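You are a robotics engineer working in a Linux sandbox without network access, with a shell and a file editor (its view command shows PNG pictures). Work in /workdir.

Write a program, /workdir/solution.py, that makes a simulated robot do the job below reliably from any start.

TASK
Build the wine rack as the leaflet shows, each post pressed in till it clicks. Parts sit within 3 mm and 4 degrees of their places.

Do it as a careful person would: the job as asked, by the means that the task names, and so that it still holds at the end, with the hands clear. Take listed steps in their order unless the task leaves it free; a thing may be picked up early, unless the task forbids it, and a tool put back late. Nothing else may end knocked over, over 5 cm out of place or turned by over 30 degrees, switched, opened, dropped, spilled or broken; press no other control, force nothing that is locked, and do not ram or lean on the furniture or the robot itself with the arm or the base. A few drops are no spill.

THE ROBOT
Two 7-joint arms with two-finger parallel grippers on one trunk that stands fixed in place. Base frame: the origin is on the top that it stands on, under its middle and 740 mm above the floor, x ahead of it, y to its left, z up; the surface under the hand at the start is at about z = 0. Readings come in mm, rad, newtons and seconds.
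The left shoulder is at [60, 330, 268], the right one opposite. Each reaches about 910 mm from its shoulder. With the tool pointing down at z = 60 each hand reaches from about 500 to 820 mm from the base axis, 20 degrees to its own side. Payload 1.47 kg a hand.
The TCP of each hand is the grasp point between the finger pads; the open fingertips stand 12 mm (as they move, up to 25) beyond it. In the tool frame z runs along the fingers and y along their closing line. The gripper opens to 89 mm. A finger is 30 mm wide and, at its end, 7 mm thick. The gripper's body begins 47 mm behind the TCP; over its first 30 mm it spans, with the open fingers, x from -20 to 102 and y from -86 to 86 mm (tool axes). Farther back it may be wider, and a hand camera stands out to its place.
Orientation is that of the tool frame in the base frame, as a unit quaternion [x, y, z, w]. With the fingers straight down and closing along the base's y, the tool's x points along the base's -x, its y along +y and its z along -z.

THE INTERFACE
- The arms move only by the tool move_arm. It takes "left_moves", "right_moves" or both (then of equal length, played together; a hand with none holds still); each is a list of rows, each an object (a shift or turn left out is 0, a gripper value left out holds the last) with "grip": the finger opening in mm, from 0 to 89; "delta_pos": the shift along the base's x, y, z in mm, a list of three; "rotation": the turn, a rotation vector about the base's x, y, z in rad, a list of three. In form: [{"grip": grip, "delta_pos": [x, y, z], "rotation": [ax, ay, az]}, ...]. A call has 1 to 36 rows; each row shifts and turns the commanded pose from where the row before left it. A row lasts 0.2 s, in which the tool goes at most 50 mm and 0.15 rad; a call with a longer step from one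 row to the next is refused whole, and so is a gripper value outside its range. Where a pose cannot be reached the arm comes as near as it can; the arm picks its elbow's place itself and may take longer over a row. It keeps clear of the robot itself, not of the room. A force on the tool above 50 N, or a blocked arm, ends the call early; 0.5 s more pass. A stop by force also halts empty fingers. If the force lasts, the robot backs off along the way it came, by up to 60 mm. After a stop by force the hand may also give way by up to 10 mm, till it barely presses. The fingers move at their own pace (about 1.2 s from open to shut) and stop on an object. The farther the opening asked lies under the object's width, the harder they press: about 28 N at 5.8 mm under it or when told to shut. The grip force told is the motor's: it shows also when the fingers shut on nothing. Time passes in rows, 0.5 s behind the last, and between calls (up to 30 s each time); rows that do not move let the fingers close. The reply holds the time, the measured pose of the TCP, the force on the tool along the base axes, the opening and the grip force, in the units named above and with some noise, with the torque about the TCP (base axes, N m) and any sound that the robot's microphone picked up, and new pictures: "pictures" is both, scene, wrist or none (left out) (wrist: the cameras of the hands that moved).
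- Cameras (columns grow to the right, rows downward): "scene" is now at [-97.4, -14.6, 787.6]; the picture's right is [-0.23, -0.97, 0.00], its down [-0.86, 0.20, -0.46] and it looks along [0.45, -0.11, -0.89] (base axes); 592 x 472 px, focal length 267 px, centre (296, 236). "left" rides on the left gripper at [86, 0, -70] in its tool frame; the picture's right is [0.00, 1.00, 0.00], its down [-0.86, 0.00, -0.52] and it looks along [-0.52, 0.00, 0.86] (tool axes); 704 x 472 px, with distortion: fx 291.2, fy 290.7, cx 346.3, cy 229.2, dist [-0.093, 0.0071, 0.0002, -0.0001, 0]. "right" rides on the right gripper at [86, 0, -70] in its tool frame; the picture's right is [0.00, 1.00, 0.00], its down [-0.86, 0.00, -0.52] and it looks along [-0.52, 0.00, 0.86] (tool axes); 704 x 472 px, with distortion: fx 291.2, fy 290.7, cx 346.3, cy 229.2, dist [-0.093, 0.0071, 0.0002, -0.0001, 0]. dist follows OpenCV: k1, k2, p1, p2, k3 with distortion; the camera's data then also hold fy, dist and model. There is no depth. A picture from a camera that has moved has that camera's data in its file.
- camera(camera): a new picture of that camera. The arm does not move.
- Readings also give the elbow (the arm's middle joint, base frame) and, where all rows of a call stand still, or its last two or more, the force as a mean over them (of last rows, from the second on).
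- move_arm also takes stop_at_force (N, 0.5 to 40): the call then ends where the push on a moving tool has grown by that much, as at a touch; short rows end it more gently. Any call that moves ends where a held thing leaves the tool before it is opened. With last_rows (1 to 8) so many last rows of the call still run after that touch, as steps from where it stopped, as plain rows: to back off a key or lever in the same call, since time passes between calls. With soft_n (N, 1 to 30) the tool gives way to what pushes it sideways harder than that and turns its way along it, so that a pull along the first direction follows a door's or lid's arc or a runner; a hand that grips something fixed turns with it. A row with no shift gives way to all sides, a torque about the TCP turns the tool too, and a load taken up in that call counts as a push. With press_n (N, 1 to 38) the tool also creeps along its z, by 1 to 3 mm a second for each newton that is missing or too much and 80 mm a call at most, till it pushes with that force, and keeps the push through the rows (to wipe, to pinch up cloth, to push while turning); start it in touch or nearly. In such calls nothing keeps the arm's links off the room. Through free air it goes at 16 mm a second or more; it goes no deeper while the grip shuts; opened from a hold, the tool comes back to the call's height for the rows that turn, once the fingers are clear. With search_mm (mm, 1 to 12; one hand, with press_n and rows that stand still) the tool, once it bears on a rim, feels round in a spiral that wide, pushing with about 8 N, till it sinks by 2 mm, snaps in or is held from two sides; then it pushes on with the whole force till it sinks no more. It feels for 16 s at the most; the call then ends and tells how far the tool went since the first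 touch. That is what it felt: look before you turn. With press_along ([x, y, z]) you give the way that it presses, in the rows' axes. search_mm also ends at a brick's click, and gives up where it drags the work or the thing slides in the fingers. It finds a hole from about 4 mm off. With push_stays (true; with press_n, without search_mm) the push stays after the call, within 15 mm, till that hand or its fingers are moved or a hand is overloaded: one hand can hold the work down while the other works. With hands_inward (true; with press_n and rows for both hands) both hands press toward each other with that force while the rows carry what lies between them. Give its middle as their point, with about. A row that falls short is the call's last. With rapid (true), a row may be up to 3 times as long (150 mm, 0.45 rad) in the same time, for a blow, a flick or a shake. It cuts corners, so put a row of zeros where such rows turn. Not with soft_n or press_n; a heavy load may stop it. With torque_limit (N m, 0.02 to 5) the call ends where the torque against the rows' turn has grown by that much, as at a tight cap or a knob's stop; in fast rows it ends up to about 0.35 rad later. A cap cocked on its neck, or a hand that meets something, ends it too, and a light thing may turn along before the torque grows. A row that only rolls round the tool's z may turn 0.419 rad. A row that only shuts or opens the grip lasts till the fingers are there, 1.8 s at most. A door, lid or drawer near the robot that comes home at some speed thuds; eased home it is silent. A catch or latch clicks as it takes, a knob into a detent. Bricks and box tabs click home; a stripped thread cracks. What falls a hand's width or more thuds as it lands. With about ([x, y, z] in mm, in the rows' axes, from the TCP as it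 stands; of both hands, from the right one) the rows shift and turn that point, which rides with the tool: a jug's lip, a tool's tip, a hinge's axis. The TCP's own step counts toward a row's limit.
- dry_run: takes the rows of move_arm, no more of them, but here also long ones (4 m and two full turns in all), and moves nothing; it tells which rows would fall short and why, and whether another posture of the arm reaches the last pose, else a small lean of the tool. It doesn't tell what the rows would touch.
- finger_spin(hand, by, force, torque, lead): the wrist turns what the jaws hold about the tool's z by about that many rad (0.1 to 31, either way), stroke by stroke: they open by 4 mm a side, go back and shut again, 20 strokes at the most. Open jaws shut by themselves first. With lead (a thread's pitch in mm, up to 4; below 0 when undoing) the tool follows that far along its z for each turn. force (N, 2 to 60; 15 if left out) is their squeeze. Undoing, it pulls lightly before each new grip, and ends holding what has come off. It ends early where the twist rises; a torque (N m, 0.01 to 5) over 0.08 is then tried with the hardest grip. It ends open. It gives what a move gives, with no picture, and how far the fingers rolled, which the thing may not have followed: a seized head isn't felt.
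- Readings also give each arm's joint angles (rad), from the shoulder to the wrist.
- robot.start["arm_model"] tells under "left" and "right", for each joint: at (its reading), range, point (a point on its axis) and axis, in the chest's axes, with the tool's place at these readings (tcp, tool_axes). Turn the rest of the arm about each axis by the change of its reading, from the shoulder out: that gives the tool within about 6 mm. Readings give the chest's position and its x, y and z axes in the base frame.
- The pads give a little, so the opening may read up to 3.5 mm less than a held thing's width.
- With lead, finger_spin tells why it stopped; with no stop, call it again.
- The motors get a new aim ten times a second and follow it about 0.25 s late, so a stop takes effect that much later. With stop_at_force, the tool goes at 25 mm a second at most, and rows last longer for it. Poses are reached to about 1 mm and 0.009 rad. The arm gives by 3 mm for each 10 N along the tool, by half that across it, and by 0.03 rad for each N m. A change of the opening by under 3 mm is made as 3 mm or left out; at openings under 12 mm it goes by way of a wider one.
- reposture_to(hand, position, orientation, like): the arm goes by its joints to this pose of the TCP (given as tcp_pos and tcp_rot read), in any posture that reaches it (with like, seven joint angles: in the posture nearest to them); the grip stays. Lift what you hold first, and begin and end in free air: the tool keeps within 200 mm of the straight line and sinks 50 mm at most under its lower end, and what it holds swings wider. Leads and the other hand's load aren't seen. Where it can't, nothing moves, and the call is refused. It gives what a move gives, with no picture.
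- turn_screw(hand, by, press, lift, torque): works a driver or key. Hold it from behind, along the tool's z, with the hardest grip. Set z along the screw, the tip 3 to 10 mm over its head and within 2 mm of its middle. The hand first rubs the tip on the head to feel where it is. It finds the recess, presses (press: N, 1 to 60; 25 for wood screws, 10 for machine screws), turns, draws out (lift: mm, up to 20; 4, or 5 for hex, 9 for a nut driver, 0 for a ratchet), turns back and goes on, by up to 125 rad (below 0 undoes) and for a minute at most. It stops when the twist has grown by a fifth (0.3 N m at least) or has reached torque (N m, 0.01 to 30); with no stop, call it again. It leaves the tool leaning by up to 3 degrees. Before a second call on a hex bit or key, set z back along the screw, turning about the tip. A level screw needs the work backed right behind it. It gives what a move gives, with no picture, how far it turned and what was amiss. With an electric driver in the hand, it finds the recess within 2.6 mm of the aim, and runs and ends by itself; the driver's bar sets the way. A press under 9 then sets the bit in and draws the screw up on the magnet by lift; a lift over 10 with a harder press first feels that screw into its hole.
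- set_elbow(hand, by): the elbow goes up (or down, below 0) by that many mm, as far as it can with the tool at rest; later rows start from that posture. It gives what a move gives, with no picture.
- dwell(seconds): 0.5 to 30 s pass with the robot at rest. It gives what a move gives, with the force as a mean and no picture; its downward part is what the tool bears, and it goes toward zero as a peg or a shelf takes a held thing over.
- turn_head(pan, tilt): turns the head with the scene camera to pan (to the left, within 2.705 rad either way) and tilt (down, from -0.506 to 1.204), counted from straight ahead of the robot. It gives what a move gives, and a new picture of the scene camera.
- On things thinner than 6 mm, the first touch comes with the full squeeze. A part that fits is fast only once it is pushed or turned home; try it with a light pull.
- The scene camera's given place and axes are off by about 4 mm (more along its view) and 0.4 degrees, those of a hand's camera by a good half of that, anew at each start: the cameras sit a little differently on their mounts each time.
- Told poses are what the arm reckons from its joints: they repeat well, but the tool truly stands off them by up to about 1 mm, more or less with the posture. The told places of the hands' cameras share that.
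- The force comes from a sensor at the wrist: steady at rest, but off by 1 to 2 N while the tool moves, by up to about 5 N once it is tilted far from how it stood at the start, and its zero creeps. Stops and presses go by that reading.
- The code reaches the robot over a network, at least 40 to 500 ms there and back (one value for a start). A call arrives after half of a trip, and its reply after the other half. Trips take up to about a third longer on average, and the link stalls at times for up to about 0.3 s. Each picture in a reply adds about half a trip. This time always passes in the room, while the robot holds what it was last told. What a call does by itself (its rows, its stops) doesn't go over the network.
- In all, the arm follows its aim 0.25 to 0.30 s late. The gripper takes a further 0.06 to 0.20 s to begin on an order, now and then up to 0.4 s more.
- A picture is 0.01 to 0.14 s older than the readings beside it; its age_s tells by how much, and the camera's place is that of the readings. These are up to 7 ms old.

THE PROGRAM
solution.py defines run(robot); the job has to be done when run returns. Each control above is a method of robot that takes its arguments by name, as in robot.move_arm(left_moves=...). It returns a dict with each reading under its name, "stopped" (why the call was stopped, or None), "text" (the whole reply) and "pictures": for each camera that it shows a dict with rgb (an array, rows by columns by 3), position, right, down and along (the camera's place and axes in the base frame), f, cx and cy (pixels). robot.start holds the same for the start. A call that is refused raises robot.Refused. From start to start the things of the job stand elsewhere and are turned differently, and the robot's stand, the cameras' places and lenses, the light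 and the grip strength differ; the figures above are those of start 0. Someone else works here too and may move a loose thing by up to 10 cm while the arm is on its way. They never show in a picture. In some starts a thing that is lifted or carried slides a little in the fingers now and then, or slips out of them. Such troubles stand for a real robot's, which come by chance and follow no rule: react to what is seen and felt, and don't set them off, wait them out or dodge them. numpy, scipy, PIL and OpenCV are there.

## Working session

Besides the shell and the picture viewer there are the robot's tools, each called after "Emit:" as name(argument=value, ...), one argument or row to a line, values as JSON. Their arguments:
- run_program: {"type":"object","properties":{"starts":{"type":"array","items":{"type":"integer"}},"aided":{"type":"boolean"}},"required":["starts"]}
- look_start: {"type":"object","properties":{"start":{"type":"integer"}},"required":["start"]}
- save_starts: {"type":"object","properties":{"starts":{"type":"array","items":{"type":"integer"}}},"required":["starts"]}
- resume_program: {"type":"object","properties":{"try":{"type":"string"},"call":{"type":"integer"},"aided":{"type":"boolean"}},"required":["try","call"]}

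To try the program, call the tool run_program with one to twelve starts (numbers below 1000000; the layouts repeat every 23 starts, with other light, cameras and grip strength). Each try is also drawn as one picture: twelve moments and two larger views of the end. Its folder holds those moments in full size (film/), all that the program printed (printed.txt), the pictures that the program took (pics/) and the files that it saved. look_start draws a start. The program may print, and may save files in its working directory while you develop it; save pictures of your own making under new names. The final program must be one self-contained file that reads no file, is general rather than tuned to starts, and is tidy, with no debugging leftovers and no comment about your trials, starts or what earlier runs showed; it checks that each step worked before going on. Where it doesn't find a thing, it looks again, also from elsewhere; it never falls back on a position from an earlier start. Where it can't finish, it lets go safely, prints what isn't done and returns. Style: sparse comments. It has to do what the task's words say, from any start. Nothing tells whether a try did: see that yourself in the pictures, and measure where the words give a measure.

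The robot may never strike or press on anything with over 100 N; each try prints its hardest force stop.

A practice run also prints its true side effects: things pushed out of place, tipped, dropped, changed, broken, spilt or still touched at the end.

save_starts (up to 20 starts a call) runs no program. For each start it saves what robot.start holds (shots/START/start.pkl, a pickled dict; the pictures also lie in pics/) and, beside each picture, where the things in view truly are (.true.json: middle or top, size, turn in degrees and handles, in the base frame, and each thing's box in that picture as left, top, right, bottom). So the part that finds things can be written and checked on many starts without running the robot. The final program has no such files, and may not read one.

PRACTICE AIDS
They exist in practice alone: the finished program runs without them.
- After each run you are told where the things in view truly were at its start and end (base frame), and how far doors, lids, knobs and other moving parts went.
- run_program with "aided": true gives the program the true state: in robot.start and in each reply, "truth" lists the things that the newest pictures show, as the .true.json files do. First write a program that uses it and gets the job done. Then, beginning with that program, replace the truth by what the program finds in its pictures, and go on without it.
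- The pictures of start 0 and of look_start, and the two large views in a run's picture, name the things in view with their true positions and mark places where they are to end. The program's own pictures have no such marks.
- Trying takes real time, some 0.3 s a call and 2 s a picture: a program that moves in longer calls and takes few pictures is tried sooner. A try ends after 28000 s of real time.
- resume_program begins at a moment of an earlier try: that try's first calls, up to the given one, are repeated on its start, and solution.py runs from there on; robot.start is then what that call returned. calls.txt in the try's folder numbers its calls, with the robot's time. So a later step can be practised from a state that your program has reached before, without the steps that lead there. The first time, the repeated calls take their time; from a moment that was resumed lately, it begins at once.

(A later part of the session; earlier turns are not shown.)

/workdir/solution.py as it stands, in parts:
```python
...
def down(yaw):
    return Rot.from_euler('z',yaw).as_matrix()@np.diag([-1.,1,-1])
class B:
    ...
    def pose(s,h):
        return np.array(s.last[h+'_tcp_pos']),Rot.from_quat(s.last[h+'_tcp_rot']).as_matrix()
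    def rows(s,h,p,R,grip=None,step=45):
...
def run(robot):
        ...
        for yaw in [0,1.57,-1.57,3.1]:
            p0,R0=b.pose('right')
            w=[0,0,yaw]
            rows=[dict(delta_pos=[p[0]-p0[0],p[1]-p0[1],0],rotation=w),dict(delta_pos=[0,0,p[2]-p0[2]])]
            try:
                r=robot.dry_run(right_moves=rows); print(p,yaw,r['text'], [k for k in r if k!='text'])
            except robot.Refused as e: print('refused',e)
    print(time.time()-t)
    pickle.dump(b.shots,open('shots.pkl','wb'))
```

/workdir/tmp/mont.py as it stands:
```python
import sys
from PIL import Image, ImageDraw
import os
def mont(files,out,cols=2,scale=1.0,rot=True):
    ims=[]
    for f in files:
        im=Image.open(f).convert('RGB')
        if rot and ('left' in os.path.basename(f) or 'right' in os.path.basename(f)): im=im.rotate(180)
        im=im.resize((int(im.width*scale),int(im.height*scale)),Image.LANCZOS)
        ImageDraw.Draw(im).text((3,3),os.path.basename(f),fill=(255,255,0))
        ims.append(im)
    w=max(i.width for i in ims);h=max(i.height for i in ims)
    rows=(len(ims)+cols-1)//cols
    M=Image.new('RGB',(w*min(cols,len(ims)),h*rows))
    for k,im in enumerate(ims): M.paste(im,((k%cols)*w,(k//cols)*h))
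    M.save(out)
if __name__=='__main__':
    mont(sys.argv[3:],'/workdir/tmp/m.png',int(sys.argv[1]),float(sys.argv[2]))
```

View /workdir/tmp/m.png

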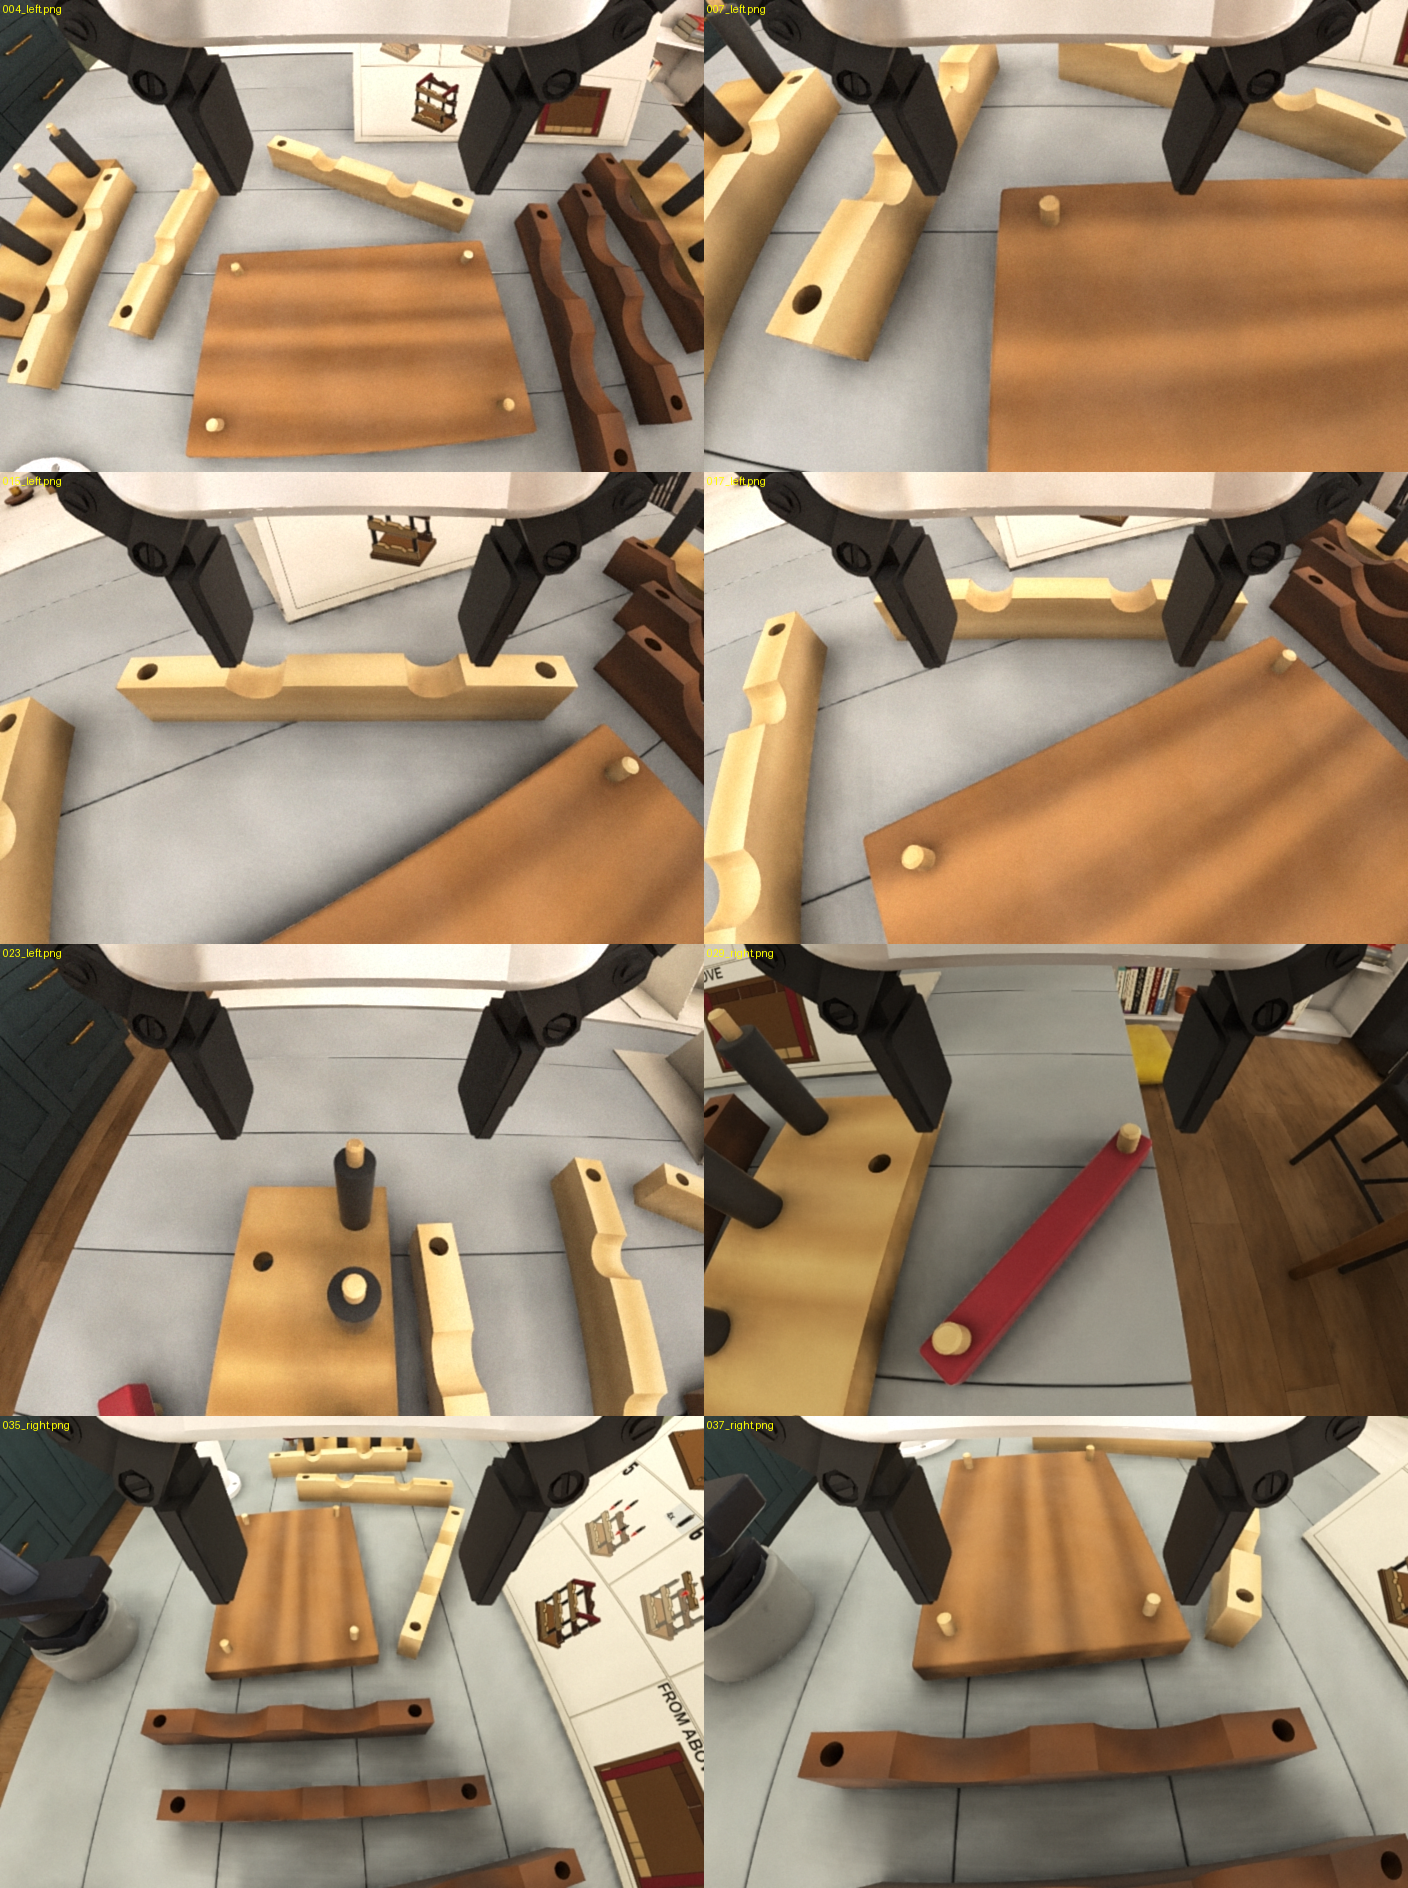

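View /workdir/runs/004_start1/film.png

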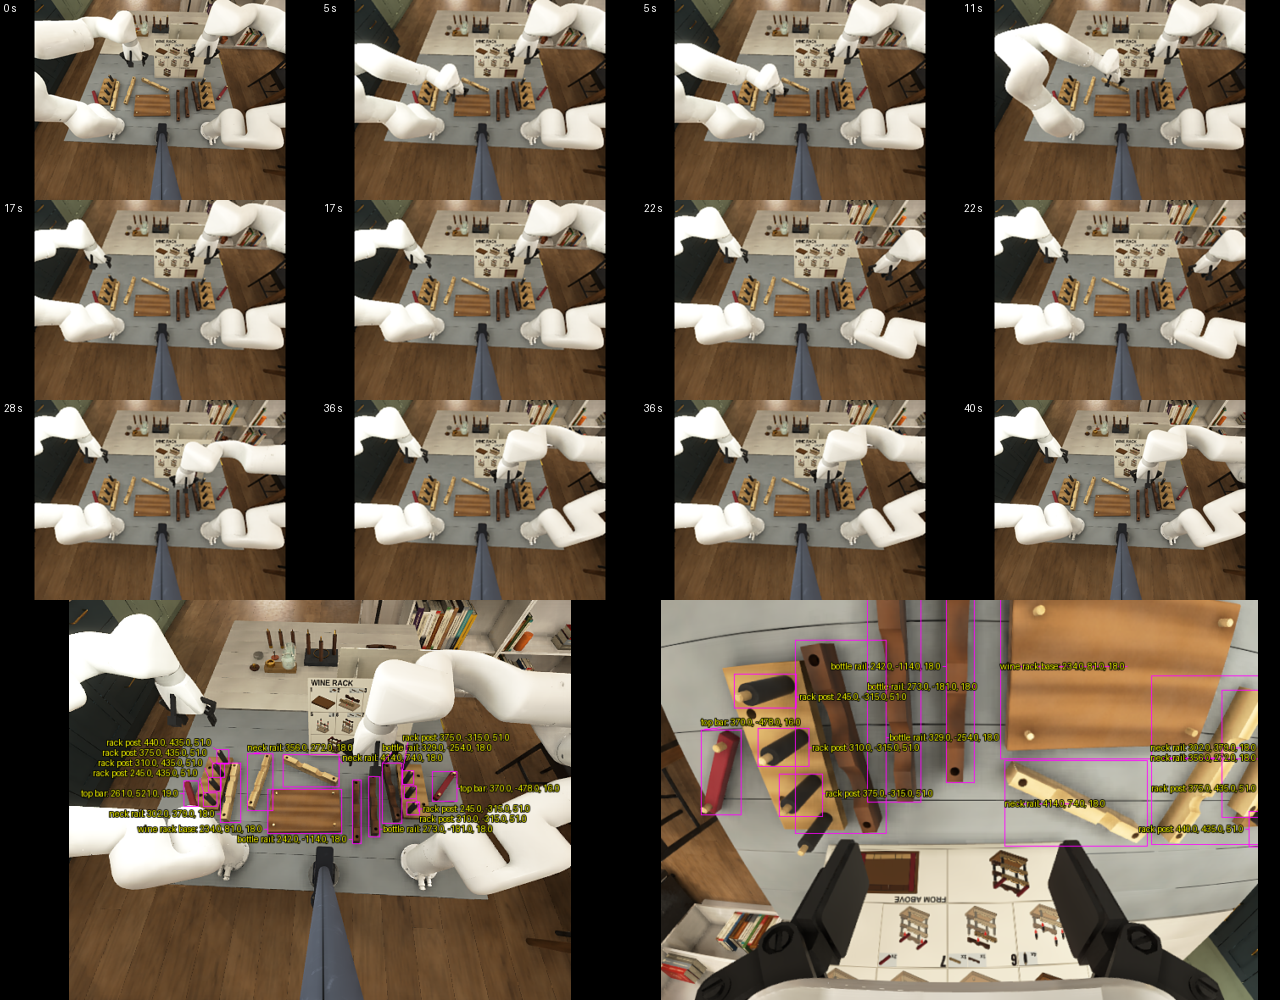

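```bash
cd /workdir; cat > tmp/v0.py <<'E'
import numpy as np, cv2, json
from PIL import Image
def load(path):
    d=json.load(open(path.replace('.png','.json'))); d['rgb']=np.array(Image.open(path).convert('RGB')); return d
def proj(d,P):
    R=np.array([d['right'],d['down'],d['along']]); c=(P-np.array(d['position']))@R.T
    x=c[...,0]/c[...,2]; y=c[...,1]/c[...,2]
    k=d.get('dist',[0]*5); r2=x*x+y*y; s=1+k[0]*r2+k[1]*r2*r2
    xd=x*s+2*k[2]*x*y+k[3]*(r2+2*x*x); yd=y*s+k[2]*(r2+2*y*y)+2*k[3]*x*y
    return np.stack([d['f']*xd+d['cx'],d.get('fy',d['f'])*yd+d['cy']],-1)
def ortho(d,o,ax,ay,rx,ry,res=4,grid=10):
    u=np.arange(rx[0]*res,rx[1]*res)/res; v=np.arange(ry[1]*res,ry[0]*res,-1)/res
    U,V=np.meshgrid(u,v); P=np.array(o)+U[...,None]*np.array(ax)+V[...,None]*np.array(ay)
    m=proj(d,P).astype(np.float32); im=cv2.remap(d['rgb'],m[...,0],m[...,1],cv2.INTER_CUBIC)
    for g in range(int(np.ceil(rx[0]/grid))*grid,rx[1],grid):
        X=int((g-rx[0])*res); im[::4,X]=(0,0,255)
        if g%20==0: cv2.putText(im,str(g),(X-10,10),0,0.35,(0,0,200))
    for g in range(int(np.ceil(ry[0]/grid))*grid,ry[1],grid):
        Y=min(int((ry[1]-g)*res),len(im)-1); im[Y,::4]=(0,0,255); cv2.putText(im,str(g),(0,Y),0,0.35,(0,0,200))
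    return im
def ax(deg):
    a=np.radians(deg); return np.array([np.cos(a),np.sin(a),0]),np.array([-np.sin(a),np.cos(a),0])
E
cat > tmp/a.py <<'E'
from v0 import *
P='/workdir/runs/004_start1/pics/'
z=np.array([0,0,1.])
out=[]
a,b=ax(-115); d=load(P+'015_left.png')
out.append(ortho(d,[414,74,36],a,b,(-140,140),(-25,25)))
out.append(ortho(d,np.array([414,74,0])-11*b,a,z,(-140,140),(-10,50)))
a,b=ax(179); d=load(P+'037_right.png')
out.append(ortho(d,[242,-114,36],a,b,(-140,140),(-25,25)))
a,b=ax(93); d=load(P+'004_left.png')
out.append(ortho(d,[234,81,20],a,b,(-140,140),(-95,95)))
Image.fromarray(np.vstack(out)).save('/workdir/tmp/m.png')
E
cd tmp; python3 a.py
```

```text
(no output)
```

View /workdir/tmp/m.png

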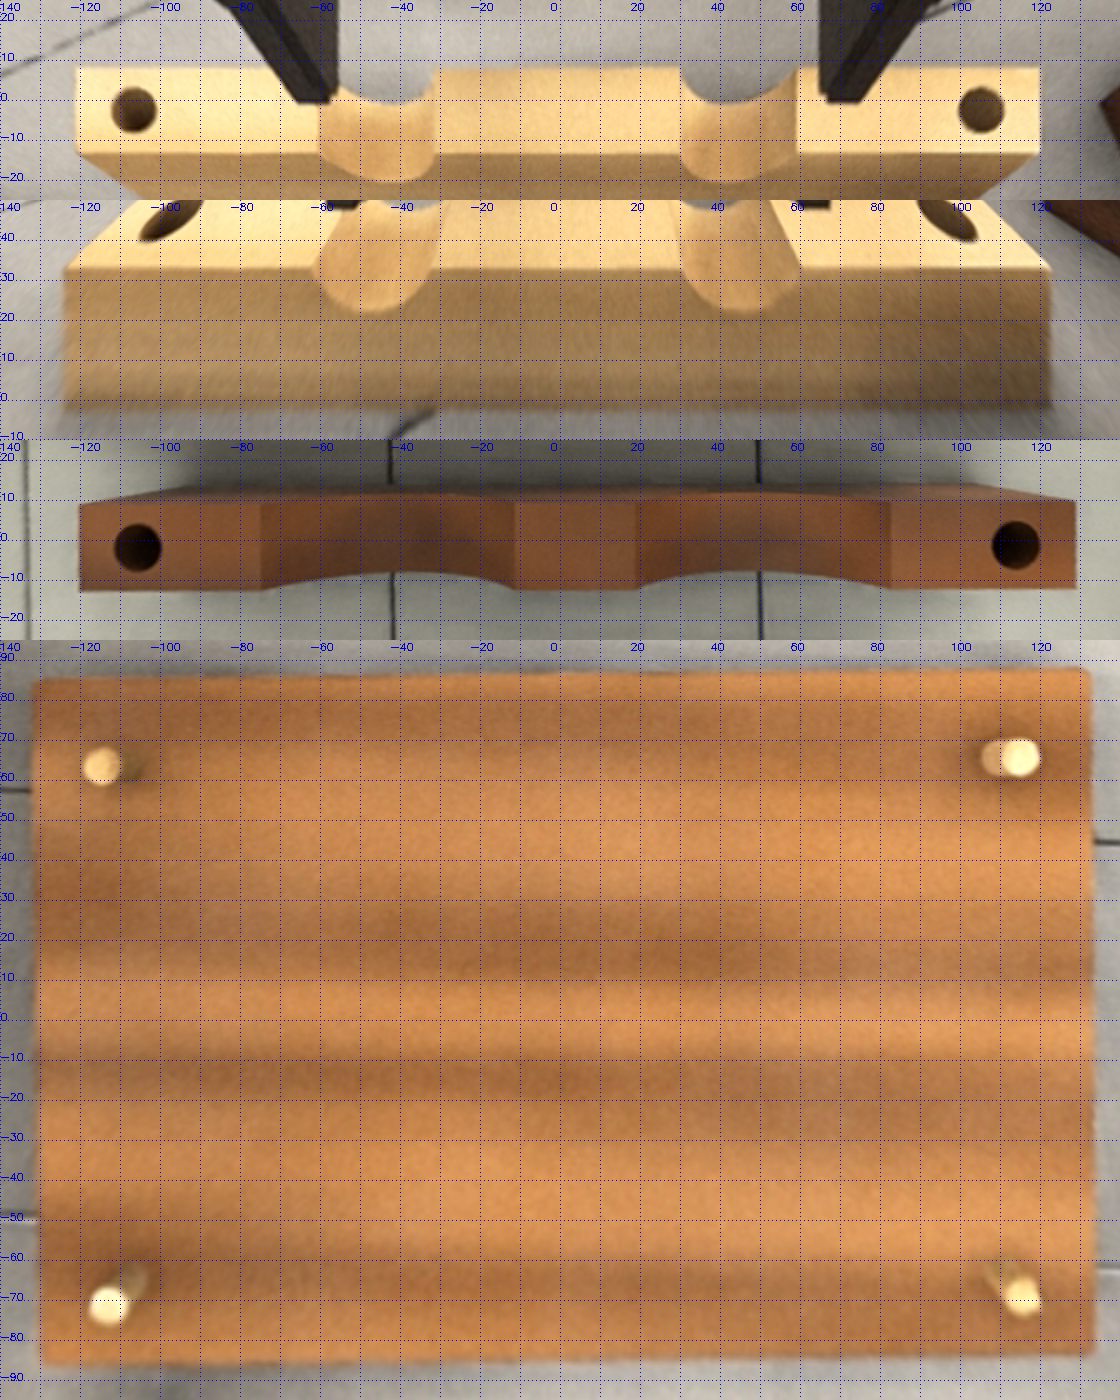

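```bash
mkdir -p /workdir/src; cd /workdir/src; cat > a_geom.py <<'E'
"""Builds the wine rack: base, then rails and posts tier by tier, then the two top bars."""
import itertools
import math

import cv2
import numpy as np
from scipy.spatial.transform import Rotation

HANDS = ("left", "right")
EX, EY, EZ = np.eye(3)


# ---------------------------------------------------------------- rigid frames

def unit(v):
    v = np.asarray(v, float)
    return v / np.maximum(np.linalg.norm(v, axis=-1, keepdims=True), 1e-12)


def frame(pos=(0, 0, 0), rot=None):
    T = np.eye(4)
    T[:3, 3] = pos
    if rot is not None:
        T[:3, :3] = rot
    return T


def rotvec(v):
    return Rotation.from_rotvec(v).as_matrix()


def turn(axis, angle):
    return frame(rot=rotvec(np.asarray(axis, float) * angle))


def inverse(T):
    out = np.zeros_like(T)
    out[..., :3, :3] = np.swapaxes(T[..., :3, :3], -1, -2)
    out[..., :3, 3] = -np.einsum("...ij,...j->...i", out[..., :3, :3], T[..., :3, 3])
    out[..., 3, 3] = 1
    return out


def apply(T, points):
    return np.asarray(points, float) @ T[:3, :3].T + T[:3, 3]


def shifted(T, by):
    return frame(T[:3, 3] + by, T[:3, :3])


def step_between(A, B):
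    """Shift and rotation vector (base axes) that lead from A to B."""
    return B[:3, 3] - A[:3, 3], Rotation.from_matrix(B[:3, :3] @ A[:3, :3].T).as_rotvec()


def gap_between(A, B):
    shift, spin = step_between(A, B)
    return np.linalg.norm(shift), np.linalg.norm(spin)


def blend(A, B, t):
    shift, spin = step_between(A, B)
    return frame(A[:3, 3] + t * shift, rotvec(t * spin) @ A[:3, :3])


def tool_down(pos, yaw, lean=0.0):
    """Fingers down, the camera looking toward `yaw`; `lean` tips the view down."""
    return frame(pos, rotvec(EZ * yaw) @ rotvec(EY * lean) @ np.diag([-1.0, 1.0, -1.0]))


def heading(T):
    return math.atan2(T[1, 0], T[0, 0])
E
cat > d_kin.py <<'E'
from a_geom import *  # DEV


# ---------------------------------------------------------------- arm kinematics

def dot(a, b):
    return (a * b).sum(-1)


def spin_matrices(axis, angle):
    K = np.cross(axis[..., None, :], -np.eye(3))
    s, c = np.sin(angle)[..., None, None], np.cos(angle)[..., None, None]
    return np.eye(3) + s * K + (1 - c) * (K @ K)


def times(R, v):
    return np.einsum("...ij,...j->...i", R, v)


def angle_about(axis, a, b):
    return np.arctan2(dot(axis, np.cross(a, b)), dot(a, b) - dot(axis, a) * dot(axis, b))


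def angles_for_dot(axis, a, b, value):
    """Both angles by which `a` turns about `axis` to have that dot product with `b`."""
    along = dot(axis, a) * dot(axis, b)
    cos, sin = dot(a, b) - along, dot(np.cross(axis, a), b)
    ratio = (value - along) / np.maximum(np.hypot(cos, sin), 1e-9)
    spread = np.arccos(np.where(np.abs(ratio) <= 1, ratio, np.nan))
    return np.arctan2(sin, cos) + np.stack([spread, -spread])


class Kinematics:
    """One arm, restated with all joints at zero. Joints 1-3 meet, and so do 5 and 6."""

    def __init__(self, model, chest):
        self.points = apply(chest, model["point"])
        self.axes = unit(np.array(model["axis"]) @ chest[:3, :3].T)
        self.tool = chest @ frame(model["tcp"], Rotation.from_matrix(np.array(model["tool_axes"]).T).as_matrix())
        self.low, self.high = np.array(model["range"]).T
        links = self.links(-np.array(model["at"]))
        self.points = np.array([apply(links[i], self.points[i]) for i in range(7)])
        self.axes = np.array([links[i, :3, :3] @ self.axes[i] for i in range(7)])
        self.tool = links[6] @ self.tool
        self.shoulder = self.points[1]

    def links(self, q):
        joint = np.zeros(np.shape(q) + (4, 4))
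        joint[..., :3, :3] = spin_matrices(self.axes, np.asarray(q))
        joint[..., :3, 3] = self.points - times(joint[..., :3, :3], self.points)
        joint[..., 3, 3] = 1
        for i in range(1, 7):
            joint[..., i, :, :] = joint[..., i - 1, :, :] @ joint[..., i, :, :]
        return joint

    def forward(self, q):
        return self.links(q)[..., 6, :, :] @ self.tool

    def jacobian(self, q):
        links = self.links(q)
        pose = links[..., 6, :, :] @ self.tool
        axes = times(links[..., :3, :3], self.axes)
        points = times(links[..., :3, :3], self.points) + links[..., :3, 3]
        linear = np.cross(axes, pose[..., None, :3, 3] - points) / 300
        return pose, np.swapaxes(np.concatenate([linear, axes], -1), -1, -2)

    def slack(self, q):
        return np.minimum(q - self.low, self.high - q).min(-1)

    def postures(self, T, count=72):
        """The postures that reach T, sampled along the last joint."""
        a, p, S = self.axes, self.points, self.shoulder
        q7 = np.linspace(self.low[6], self.high[6], count)
        G = T @ inverse(self.tool)
        undo = spin_matrices(a[6], -q7)
        R6 = G[:3, :3] @ undo
        reach = apply(G, times(undo, p[4] - p[6]) + p[6]) - S
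        upper, fore = S - p[3], p[4] - p[3]
        q4 = angles_for_dot(a[3], fore, upper, (dot(fore, fore) + dot(upper, upper) - dot(reach, reach)) / 2)
        R4 = spin_matrices(a[3], q4)
        bent, line = unit(times(R4, fore) - upper), unit(reach)
        normal = unit(np.cross(bent, line))
        onto = spin_matrices(normal, angle_about(normal, bent, line))
        swivel = angles_for_dot(line, times(onto @ R4, a[4]), times(R6, a[5]), dot(a[4], a[5]))
        R3 = spin_matrices(line, swivel) @ onto
        aim = times(R3, a[2])
        q2 = angles_for_dot(a[1], a[2], a[0], dot(aim, a[0]))
        R2 = spin_matrices(a[1], q2)
        q1 = angle_about(a[0], times(R2, a[2]), aim)
        rest = np.swapaxes(spin_matrices(a[0], q1) @ R2, -1, -2) @ R3
        q3 = angle_about(a[2], a[1], times(rest, a[1]))
        rest = np.swapaxes(R3 @ R4, -1, -2) @ R6
        q5 = angle_about(a[4], a[5], times(rest, a[5]))
        q6 = -angle_about(a[5], a[4], times(np.swapaxes(rest, -1, -2), a[4]))
        q = np.stack(np.broadcast_arrays(q1, q2, q3, q4, q5, q6, q7), -1).reshape(-1, 7)
        q = q[np.isfinite(q).all(1)]
        q = self.low + (q - self.low) % (2 * np.pi)
        return q[self.slack(q) >= 0]

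    def follow(self, q, poses):
        """The postures that least joint motion passes through along these poses; NaN once it falls short."""
        q, path = np.array(q, float), []
        for T in poses:
            for last in (False, False, False, True):
                pose, J = self.jacobian(q)
                spin = 0.5 * np.cross(np.swapaxes(pose[..., :3, :3], -1, -2), T[:3, :3].T).sum(-2)
                error = np.concatenate([(T[:3, 3] - pose[..., :3, 3]) / 300, spin], -1)
                if last:
                    break
                Jt = np.swapaxes(J, -1, -2)
                q = q + (Jt @ np.linalg.solve(J @ Jt + 1e-3 * np.eye(6), error[..., None]))[..., 0]
            path.append(np.where(np.abs(error).max(-1, keepdims=True) < 0.004, q, np.nan))
        return np.stack(path, -2)
E
cat > ../tmp/a.py <<'E'
import sys; sys.path.insert(0,'/workdir/src')
from d_kin import *
import pickle,time
np.set_printoptions(precision=3,suppress=True,linewidth=160)
d=pickle.load(open('/workdir/shots/1/start.pkl','rb'))
chest=frame(d['chest position'],np.array(d['chest axes']).T)
for h in HANDS:
    K=Kinematics(d['arm_model'][h],chest)
    print(K.points,K.axes,K.tool,sep='\n')
    q=np.array(d[h+'_joint angles']); T=K.forward(q); print(T[:3,3],d[h+'_tcp_pos'])
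    t=time.time(); Q=K.postures(T); print(time.time()-t,Q.shape,np.abs(K.forward(Q)-T).max(), np.abs(Q-q).max(1).min())
K=Kinematics(d['arm_model']['left'],chest)
q=np.array(d['left_joint angles']); T=K.forward(q)
for p,yaw,act in [([300,81,250],0,[0.805, -0.436, 0.002, 2.398, 0.0, 1.182, -2.335]),([260,81,200],0,[0.838, -0.49, 0.051, 2.587, 0.028, 1.045, -2.272]),([300,190,60],0,[0.677, -0.311, -0.175, 2.916, -0.103, 0.534, -2.541]),([340,190,60],0,[0.674, -0.178, -0.225, 2.796, -0.079, 0.522, -2.621]),([340,190,160],0,[0.656, -0.469, -0.19, 2.684, -0.108, 0.918, -2.59]),([400,74,160],-.44,[0.817, -0.056, -0.168, 2.313, -0.014, 0.888, -2.922])]:
    T1=tool_down(p,yaw); T=K.forward(q)
    Q=K.follow(q,[blend(T,T1,t) for t in np.linspace(0,1,10)[1:]]); print(Q[-1],act); q=np.array(act)
K=Kinematics(d['arm_model']['right'],chest)
q=np.array(d['right_joint angles'])
for p,yaw,act in [([400,-478,200],0,[1.0, -0.944, -1.141, 2.361, -0.846, 1.388, -2.848]),([400,-478,80],0,[1.115, -0.923, -1.499, 2.491, -1.089, 1.114, -2.773]),([400,-478,200],0,[0.991, -0.939, -1.133, 2.365, -0.841, 1.382, -2.848]),([300,-114,200],0,[1.417, -0.583, -0.62, 2.559, -0.361, 1.107, -2.089]),([300,-114,200],1.5,[2.138, -1.237, -1.035, 2.484, -0.951, 1.606, -3.06])]:
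    T1=tool_down(p,yaw); T=K.forward(q)
    Q=K.follow(q,[blend(T,T1,t) for t in np.linspace(0,1,10)[1:]]); print(Q[-1],act); q=np.array(act)
E
python3 ../tmp/a.py
```

```text
[[  60.066  330.188  268.1  ]
 [  60.066  330.188  268.1  ]
 [  60.103  330.183  561.159]
 [ 112.609  330.191  561.105]
 [  35.107  330.253  903.615]
 [  35.107  330.253  903.615]
 [ -40.825  330.229 1000.594]]
[[ 0.  0. -1.]
 [ 0.  1. -0.]
 [-0.  0. -1.]
 [ 0.  1. -0.]
 [-0. -0. -1.]
 [ 0.  1. -0.]
 [-0. -0. -1.]]
[[  -1.      -0.       0.     -40.747]
 [   0.      -1.       0.     330.262]
 [   0.       0.       1.    1150.394]
 [   0.       0.       0.       1.   ]]
[423.425 187.027 249.428] [423.4, 187.1, 248.8]
0.0016026496887207031 (90, 7) 0.01633595581370173 0.0527988911699071
[[  59.934 -329.812  268.1  ]
 [  59.934 -329.812  268.1  ]
 [  59.93  -329.858  561.154]
 [ 112.437 -329.833  561.129]
 [  34.92  -329.853  903.602]
 [  34.92  -329.853  903.602]
 [ -41.061 -329.813 1000.565]]
[[ 0.  0.  1.]
 [ 0.  1.  0.]
 [-0. -0.  1.]
 [ 0.  1.  0.]
 [-0. -0.  1.]
 [ 0.  1.  0.]
 [-0. -0.  1.]]
[[  -1.      -0.      -0.     -41.011]
 [   0.      -1.      -0.    -329.859]
 [  -0.      -0.       1.    1150.365]
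 [   0.       0.       0.       1.   ]]
[ 414.068 -207.173  299.428] [414.2, -207.2, 299.6]
0.0012552738189697266 (96, 7) 0.07527355896610288 0.07240825603206402
[ 0.807 -0.436 -0.002  2.399 -0.001  1.179 -2.336] [0.805, -0.436, 0.002, 2.398, 0.0, 1.182, -2.335]
[ 0.838 -0.492  0.053  2.586  0.029  1.046 -2.272] [0.838, -0.49, 0.051, 2.587, 0.028, 1.045, -2.272]
[ 0.672 -0.308 -0.168  2.917 -0.1    0.531 -2.543] [0.677, -0.311, -0.175, 2.916, -0.103, 0.534, -2.541]
[ 0.671 -0.182 -0.223  2.8   -0.08   0.52  -2.619] [0.674, -0.178, -0.225, 2.796, -0.079, 0.522, -2.621]
[ 0.657 -0.463 -0.19   2.681 -0.106  0.919 -2.591] [0.656, -0.469, -0.19, 2.684, -0.108, 0.918, -2.59]
[ 0.819 -0.059 -0.172  2.314 -0.013  0.885 -2.926] [0.817, -0.056, -0.168, 2.313, -0.014, 0.888, -2.922]
[ 1.003 -0.948 -1.142  2.361 -0.848  1.393 -2.846] [1.0, -0.944, -1.141, 2.361, -0.846, 1.388, -2.848]
[ 1.111 -0.923 -1.497  2.496 -1.095  1.107 -2.765] [1.115, -0.923, -1.499, 2.491, -1.089, 1.114, -2.773]
[ 0.997 -0.937 -1.14   2.362 -0.841  1.385 -2.853] [0.991, -0.939, -1.133, 2.365, -0.841, 1.382, -2.848]
[ 1.427 -0.594 -0.628  2.562 -0.376  1.109 -2.083] [1.417, -0.583, -0.62, 2.559, -0.361, 1.107, -2.089]
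[ 1.729 -0.763 -0.865  2.539 -0.593  1.222 -3.39 ] [2.138, -1.237, -1.035, 2.484, -0.951, 1.606, -3.06]
```

```bash
cd /workdir; cat > tmp/build.py <<'E'
import sys,re
def build(files,out,dev=True):
    txt=[]
    for f in files:
        for l in open(f).read().split('\n'):
            if l.rstrip().endswith('# DEV'):
                if re.match(r'from [a-z]_\w+ import',l) or not dev: continue
            txt.append(l)
    s='\n'.join(txt)
    s=re.sub(r'\n{4,}','\n\n\n',s).rstrip()+'\n'
    open(out,'w').write(s)
if __name__=='__main__':
    a=sys.argv[1:]; dev=True
    if a[0]=='-final': dev=False; a=a[1:]
    build(a,'/workdir/solution.py',dev)
E
cat > tmp/exp_base.py <<'E'
import pickle,time
np.set_printoptions(precision=3,suppress=True,linewidth=160)
class B:
    def __init__(s,robot):
        s.r=robot; s.last=robot.start; s.shots=[]
        d=robot.start
        if 'arm_model' not in d: d=pickle.load(open('/workdir/shots/1/start.pkl','rb'))
        chest=frame(d['chest position'],np.array(d['chest axes']).T)
        s.K={h:Kinematics(d['arm_model'][h],chest) for h in HANDS}
    def pose(s,h):
        return frame(s.last[h+'_tcp_pos'],Rotation.from_quat(s.last[h+'_tcp_rot']).as_matrix())
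    def q(s,h): return np.array(s.last[h+'_joint angles'])
    def rows(s,h,T,grip=None,step=45):
        d,w=step_between(s.pose(h),T)
        n=int(max(1,np.ceil(np.linalg.norm(d)/step),np.ceil(np.linalg.norm(w)/0.14)))
        rows=[dict(delta_pos=(d/n).tolist(),rotation=(w/n).tolist()) for _ in range(n)]
        if grip is not None: rows[0]['grip']=grip
        return rows
    def extra(s):
        return [l for l in s.last['text'].split('\n') if not l.startswith(('left_','right_','chest','head','clock','left joints','right joints'))]
    def show(s,h,tag=''):
        L=s.last; print(tag,h,L[h+'_tcp_pos'],L[h+'_tcp_rot'],'F',L[h+'_force'],'M',L[h+'_moment'],'w',L[h+'_gripper_width'],L[h+'_gripper_force'],L['stopped'],L['clock'],s.extra())
    def mv(s,h,rows,tag='',**kw):
        s.last=s.r.move_arm(**{h+'_moves':rows},**kw); s.show(h,tag)
    def go(s,h,T,grip=None,pic=False,step=45,**kw):
        s.mv(h,s.rows(h,T,grip,step)+[{}],'GO %s'%np.round(T[:3,3],1),**kw)
        if pic: s.pic(h)
    def grip(s,h,g): s.mv(h,[dict(grip=g)],'grip')
    def pic(s,h):
        r=s.r.camera(camera=h); s.shots.append((h,r,dict(s.last))); return r
    def best(s,h,T):
        K=s.K[h]; Q=K.postures(T); 
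        el=times(K.links(Q)[:,3,:3,:3],K.points[3])+K.links(Q)[:,3,:3,3]
        c=-el[:,2]/100+3*np.maximum(0,.5-K.slack(Q))+.3*np.abs(Q-s.q(h)).max(1)
        return Q[np.argmin(c)]
    def rep(s,h,T,q=None,pic=False):
        if q is None: q=s.best(h,T)
        t=time.time()
        try:
            s.last=s.r.reposture_to(hand=h,position=T[:3,3].tolist(),orientation=Rotation.from_matrix(T[:3,:3]).as_quat().tolist(),like=q.tolist())
            s.show(h,'REP %s'%np.round(T[:3,3])); print('    want',q,'got',s.q(h),'%.1f'%(time.time()-t))
            if pic: s.pic(h)
            return True
        except s.r.Refused as e: print('REFUSED',h,np.round(T[:3,3]),q,e); return False
E
cat > tmp/e2.py <<'E'
def run(robot):
    b=B(robot)
    for pan in (1.2,-1.2):
        r=robot.turn_head(pan=pan,tilt=.6)
    robot.turn_head(pan=0,tilt=1.1)
    b.rep('left',tool_down([400,120,300],0))
    b.rep('right',tool_down([400,-110,370],np.pi/2,-1.03))
    for g in (89,45,22,0):
        b.grip('left',g); b.pic('right'); b.pic('left')
    b.rep('left',tool_down([400,120,300],np.pi/2))
    for g in (89,60,40,22):
        b.grip('left',g); b.pic('right')
    b.grip('left',89)
    b.rep('right',tool_down([150,-620,350],-1.3))
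    c=np.array([234,81,0])
    for yaw,z,lean,off in [(0,220,.3,0),(-1.57,220,.3,0),(1.57,220,.3,0),(3.1,220,.3,0),(-.8,140,0,0),(.8,350,.5,0),(-2.4,140,.2,0)]:
        b.rep('left',tool_down(c+[0,0,z],yaw,lean),pic=True)
    for p,yaw in [((414,74,100),-.44),((300,-114,140),-1.57),((300,440,170),-1.57),((340,470,170),0),((370,400,170),1.2),((260,521,130),1.57)]:
        b.rep('left',tool_down(p,yaw,.2),pic=True)
    b.rep('left',tool_down([150,620,350],1.3))
    for yaw,z,lean,off in [(0,220,.3,0),(1.57,220,.3,0),(-1.57,220,.3,0),(.8,140,0,0),(2.4,300,.4,0)]:
        b.rep('right',tool_down(c+[0,0,z],yaw,lean),pic=True)
    for p,yaw in [((280,-150,140),1.57),((330,-300,170),0),((370,-478,110),-.66),((370,-478,110),2.48),((370,-478,110),.9)]:
        b.rep('right',tool_down(p,yaw,.2),pic=True)
    robot.camera(camera='scene')
    pickle.dump(b.shots,open('shots.pkl','wb'))
E
python3 tmp/build.py src/a_geom.py src/d_kin.py tmp/exp_base.py tmp/e2.py
```

```text
(no output)
```

Emit:
run_program(
  starts=[1],
)

```text
start 1: the program ran to its end; ended at 126 s after 76 calls; force stops 0; side effects: none; picture: runs/005_start1/film.png
truly, at the start (base frame, mm): wine rack base middle [234.0, 81.0, 18.0], turned 93.0 degrees; neck rail middle [414.0, 74.0, 18.0], turned -115.0 degrees; bottle rail middle [242.0, -114.0, 18.0], turned 179.0 degrees; neck rail middle [356.0, 272.0, 18.0], turned -8.0 degrees; bottle rail middle [273.0, -181.0, 18.0], turned -1.0 degrees; neck rail middle [302.0, 379.0, 18.0], turned 3.0 degrees; bottle rail middle [329.0, -254.0, 18.0], turned 5.0 degrees; top bar middle [261.0, 521.0, 19.0], turned -58.0 degrees; top bar middle [370.0, -478.0, 16.0], turned 52.0 degrees; rack post middle [245.0, 435.0, 51.0],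 turned -90.0 degrees; rack post middle [310.0, 435.0, 51.0], turned -90.0 degrees; rack post middle [245.0, -315.0, 51.0], turned -90.0 degrees; rack post middle [310.0, -315.0, 51.0], turned -90.0 degrees; rack post middle [375.0, 435.0, 51.0], turned -90.0 degrees; rack post middle [440.0, 435.0, 51.0], turned -90.0 degrees; rack post middle [375.0, -315.0, 51.0], turned -90.0 degrees
truly, at the end (base frame, mm): wine rack base middle [234.0, 81.0, 18.0], turned 93.0 degrees; neck rail middle [414.0, 74.0, 18.0], turned -115.0 degrees; bottle rail middle [242.0, -114.0, 18.0], turned 179.0 degrees; neck rail middle [356.0, 272.0, 18.0], turned -8.0 degrees; bottle rail middle [273.0, -181.0, 18.0], turned -1.0 degrees; neck rail middle [302.0, 379.0, 18.0], turned 3.0 degrees; bottle rail middle [329.0, -254.0, 18.0], turned 5.0 degrees; top bar middle [261.0, 521.0, 19.0], turned -58.0 degrees; top bar middle [370.0, -478.0, 16.0], turned 52.0 degrees; rack post middle [245.0, 435.0, 51.0], turned -90.0 degrees; rack post middle [310.0, 435.0, 51.0], turned -90.0 degrees; rack post middle [245.0, -315.0, 51.0], turned -90.0 degrees; rack post middle [310.0, -315.0, 51.0], turned -90.0 degrees; rack post middle [375.0, 435.0, 51.0], turned -90.0 degrees; rack post middle [440.0, 435.0, 51.0], turned -90.0 degrees; rack post middle [375.0, -315.0, 51.0], turned -90.0 degrees
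0.73   0.045  0.318  2.009  0.258  1.253 -2.194] got [ 0.874  0.04   0.173  2.014  0.265  1.251 -2.197] 2.7
REP [234.  81. 220.] right [233.7, 80.9, 220.2] [-0.698, 0.7, -0.107, -0.106] F [-0.1, -0.4, 0.0] M [0.06, -0.04, 0.01] w 88.9 0.0 None 98.5 []
    want [-0.822 -0.408  1.876  1.839  0.237  1.448  2.538] got [-0.789 -0.463  1.817  1.834  0.286  1.464  2.499] 3.1
REP [234.  81. 220.] right [234.4, 80.8, 219.9] [0.7, 0.699, 0.106, -0.104] F [0.1, -0.2, 0.3] M [0.0, 0.05, 0.0] w 88.9 0.0 None 102.8 []
    want [ 1.491 -0.261 -0.354  2.414  0.055  0.701 -0.473] got [ 1.436 -0.257 -0.302  2.414  0.072  0.702 -0.482] 2.2
REP [234.  81. 140.] right [233.7, 80.8, 139.5] [-0.39, 0.921, 0.001, 0.002] F [-0.3, -0.1, 0.0] M [0.0, -0.05, -0.01] w 88.9 0.1 None 106.0 []
    want [-0.21   0.239  1.415  2.257 -0.311  0.871 -2.538] got [-0.223  0.253  1.431  2.258 -0.332  0.871 -2.524] 1.6
REP [234.  81. 300.] right [233.7, 80.6, 299.9] [0.914, -0.354, 0.184, 0.071] F [0.0, -0.1, 0.3] M [0.06, -0.01, 0.01] w 88.9 0.0 None 112.2 []
    want [-0.715 -0.067  2.036  1.81  -0.292  1.498  2.108] got [-0.639 -0.075  1.953  1.812 -0.283  1.494  2.098] 3.0
REP [ 280. -150.  140.] right [280.0, -150.6, 140.3] [-0.703, 0.704, -0.069, -0.069] F [0.2, 0.1, 0.0] M [0.0, 0.01, 0.0] w 88.9 0.0 None 115.0 []
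    want [ 0.352 -0.447  0.43   2.69   0.039  0.998  2.28 ] got [ 0.353 -0.45   0.426  2.691  0.042  0.997  2.278] 1.5
REP [ 330. -300.  170.] right [329.5, -300.2, 170.1] [-0.001, 0.995, 0.002, -0.101] F [-0.4, 0.3, -0.1] M [-0.06, -0.05, 0.01] w 88.9 0.0 None 117.6 []
    want [-1.038 -0.871  0.991  2.571  0.637  1.422  2.624] got [-1.04  -0.869  0.99   2.569  0.637  1.426  2.621] 1.4
REP [ 370. -478.  110.] right [369.8, -478.6, 110.3] [0.323, 0.941, 0.034, -0.094] F [-0.3, 0.0, 0.4] M [-0.04, -0.03, -0.01] w 88.9 0.1 None 119.6 []
    want [-1.978 -0.738  1.424  2.42   0.774  1.238  2.71 ] got [-1.974 -0.717  1.422  2.423  0.759  1.225  2.721] 1.0
REP [ 370. -478.  110.] right [369.8, -478.0, 109.3] [0.941, -0.322, 0.094, 0.034] F [-0.4, 0.2, 0.0] M [-0.01, -0.07, 0.0] w 88.9 0.2 None 123.0 []
    want [ 0.15  -0.406 -0.653  2.801 -0.564  0.537  0.645] got [ 0.171 -0.41  -0.674  2.801 -0.588  0.541  0.663] 2.0
REP [ 370. -478.  110.] right [370.0, -478.2, 109.8] [-0.433, 0.896, -0.044, -0.09] F [-0.2, -0.2, -0.1] M [0.03, -0.04, 0.0] w 88.9 0.1 None 125.5 []
    want [-0.664 -0.19   0.316  2.605 -0.186  0.788  2.022] got [-0.646 -0.19   0.298  2.608 -0.192  0.787  2.028] 1.4
```

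```bash
cd /workdir/runs/005_start1; grep -v "^REP" printed.txt | cut -c1-190 | head -34; ls pics/*.png | tr '\n' ' '; cd pics; python3 /workdir/tmp/mont.py 3 0.8 001_scene.png 002_scene.png 076_scene.png
```

```text
    want [ 0.78  -0.274 -0.199  2.112 -0.056  1.299 -2.538] got [ 0.731 -0.272 -0.155  2.112 -0.044  1.3   -2.548] 0.6
    want [ 1.859 -0.323 -1.677  1.938 -2.354 -1.122 -1.764] got [ 1.841 -0.351 -1.641  1.941 -2.381 -1.098 -1.742] 2.1
grip left [400.1, 120.2, 299.8] [0.0, 1.0, 0.0, 0.0] F [-0.2, 0.3, 0.2] M [-0.05, -0.04, -0.01] w 88.9 0.1 None 12.3 []
grip left [400.1, 120.2, 299.7] [0.0, 1.0, 0.0, 0.0] F [-0.2, 0.3, 0.2] M [-0.04, -0.03, 0.0] w 44.8 0.0 None 14.3 []
grip left [400.1, 120.2, 299.7] [0.0, 1.0, 0.0, 0.0] F [-0.3, 0.3, 0.4] M [-0.03, -0.04, -0.01] w 22.0 0.0 None 16.2 []
grip left [400.1, 120.2, 299.7] [0.0, 1.0, 0.0, 0.0] F [-0.3, 0.3, 0.2] M [-0.05, -0.04, -0.01] w 0.0 22.7 None 18.0 []
    want [ 0.287 -0.277  0.235  2.112  0.066  1.3   -1.075] got [ 0.304 -0.278  0.218  2.114  0.065  1.299 -1.075] 1.6
grip left [399.9, 120.2, 299.6] [-0.706, 0.708, -0.001, -0.001] F [0.1, 0.1, 0.1] M [-0.01, 0.01, -0.01] w 88.5 0.0 None 22.8 []
grip left [399.9, 120.1, 299.6] [-0.706, 0.708, -0.001, -0.001] F [0.1, 0.2, 0.1] M [-0.02, 0.02, -0.01] w 59.7 0.1 None 24.4 []
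grip left [400.0, 120.2, 299.6] [-0.706, 0.708, -0.001, -0.001] F [0.2, 0.1, 0.0] M [-0.02, 0.02, -0.01] w 39.5 0.0 None 26.0 []
grip left [400.0, 120.1, 299.5] [-0.706, 0.708, -0.001, -0.001] F [0.1, 0.2, 0.1] M [-0.03, 0.02, -0.01] w 21.7 0.1 None 27.4 []
grip left [400.0, 120.2, 299.5] [-0.706, 0.708, -0.001, -0.001] F [0.0, 0.1, 0.1] M [-0.02, 0.01, -0.01] w 88.9 0.1 None 29.4 []
    want [ 0.425  0.29  -1.984  1.789 -2.875 -1.476 -0.301] got [ 0.377  0.323 -1.972  1.791 -2.843 -1.485 -0.339] 1.7
    want [ 0.97  -0.398 -0.15   2.437  0.169  1.306 -2.366] got [ 0.958 -0.4   -0.143  2.44   0.176  1.306 -2.368] 1.3
    want [ 0.551 -0.383  0.467  2.382  0.     1.355  2.538] got [ 0.504 -0.393  0.506  2.381  0.017  1.356  2.524] 3.3
    want [-0.221 -0.364  0.754  2.348 -2.527 -0.998  1.764] got [-0.218 -0.37   0.749  2.353 -2.524 -0.997  1.759] 2.3
    want [ 1.288 -0.716 -0.135  2.715 -0.419  1.048  1.334] got [ 1.269 -0.723 -0.12   2.721 -0.408  1.04   1.319] 2.2
    want [-0.88  -0.455  1.561  2.275 -2.573 -0.954 -0.473] got [-0.876 -0.471  1.546  2.279 -2.553 -0.963 -0.497] 1.8
    want [ 0.674 -0.597 -0.072  2.293  0.453  1.532 -1.764] got [ 0.681 -0.595 -0.077  2.292  0.45   1.532 -1.761] 2.3
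    want [-0.033  0.371  1.383  2.258  2.501 -1.026 -0.645] got [-0.031  0.37   1.384  2.26   2.499 -1.026 -0.644] 2.2
    want [-0.54   0.591  1.259  2.111 -0.567  1.121 -2.538] got [-0.541  0.585  1.257  2.112 -0.56   1.117 -2.543] 2.1
    want [-1.443 -0.422  2.472  1.83   0.173  1.157  2.538] got [-1.332 -0.464  2.335  1.829  0.25   1.169  2.484] 3.3
    want [ 1.013 -0.368 -1.004  2.448  2.526 -1.002 -1.162] got [ 1.009 -0.363 -1.005  2.447  2.531 -1.    -1.175] 2.9
    want [ 1.742 -0.474 -1.872  2.049  2.633 -1.211  0.129] got [ 1.717 -0.524 -1.819  2.049  2.59  -1.236  0.175] 1.4
    want [-0.078 -0.357 -0.232  2.549  0.088  1.066 -2.28 ] got [-0.061 -0.356 -0.25   2.546  0.084  1.068 -2.276] 2.3
    want [-0.469 -0.439 -0.39   2.72  -0.031  0.978 -2.366] got [-0.442 -0.442 -0.421  2.716 -0.042  0.983 -2.363] 0.8
    want [-0.165 -0.868 -0.665  2.187 -0.494  1.688 -2.538] got [-0.169 -0.871 -0.663  2.189 -0.492  1.684 -2.541] 0.9
    want [ 0.73   0.045  0.318  2.009  0.258  1.253 -2.194] got [ 0.874  0.04   0.173  2.014  0.265  1.251 -2.197] 2.7
    want [-0.822 -0.408  1.876  1.839  0.237  1.448  2.538] got [-0.789 -0.463  1.817  1.834  0.286  1.464  2.499] 3.1
    want [ 1.491 -0.261 -0.354  2.414  0.055  0.701 -0.473] got [ 1.436 -0.257 -0.302  2.414  0.072  0.702 -0.482] 2.2
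    want [-0.21   0.239  1.415  2.257 -0.311  0.871 -2.538] got [-0.223  0.253  1.431  2.258 -0.332  0.871 -2.524] 1.6
    want [-0.715 -0.067  2.036  1.81  -0.292  1.498  2.108] got [-0.639 -0.075  1.953  1.812 -0.283  1.494  2.098] 3.0
    want [ 0.352 -0.447  0.43   2.69   0.039  0.998  2.28 ] got [ 0.353 -0.45   0.426  2.691  0.042  0.997  2.278] 1.5
    want [-1.038 -0.871  0.991  2.571  0.637  1.422  2.624] got [-1.04  -0.869  0.99   2.569  0.637  1.426  2.621] 1.4
pics/000_left.png pics/000_right.png pics/000_scene.png pics/001_scene.png pics/002_scene.png pics/003_scene.png pics/008_right.png pics/009_left.png pics/011_right.png pics/012_left.png pics/014_right.png pics/015_left.png pics/018_right.png pics/019_left.png pics/022_right.png pics/025_right.png pics/027_right.png pics/029_right.png pics/034_left.png pics/038_left.png pics/040_left.png pics/043_left.png pics/045_left.png pics/048_left.png pics/050_left.png pics/053_left.png pics/056_left.png pics/059_left.png pics/061_left.png pics/064_left.png pics/066_left.png pics/070_right.png pics/073_right.png pics/075_right.png pics/078_right.png pics/081_right.png pics/083_right.png pics/085_right.png pics/088_right.png pics/090_right.png pics/092_right.png pics/093_scene.png Traceback (most recent call last):
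  File "/workdir/tmp/mont.py", line 18, in <module>
    mont(sys.argv[3:],'/workdir/tmp/m.png',int(sys.argv[1]),float(sys.argv[2]))
    ~~~~^^^^^^^^^^^^^^^^^^^^^^^^^^^^^^^^^^^^^^^^^^^^^^^^^^^^^^^^^^^^^^^^^^^^^^^
  File "/workdir/tmp/mont.py", line 7, in mont
    im=Image.open(f).convert('RGB')
       ~~~~~~~~~~^^^
    fp = builtins.open(filename, "rb")
FileNotFoundError: [Errno 2] No such file or directory: '076_scene.png'
```

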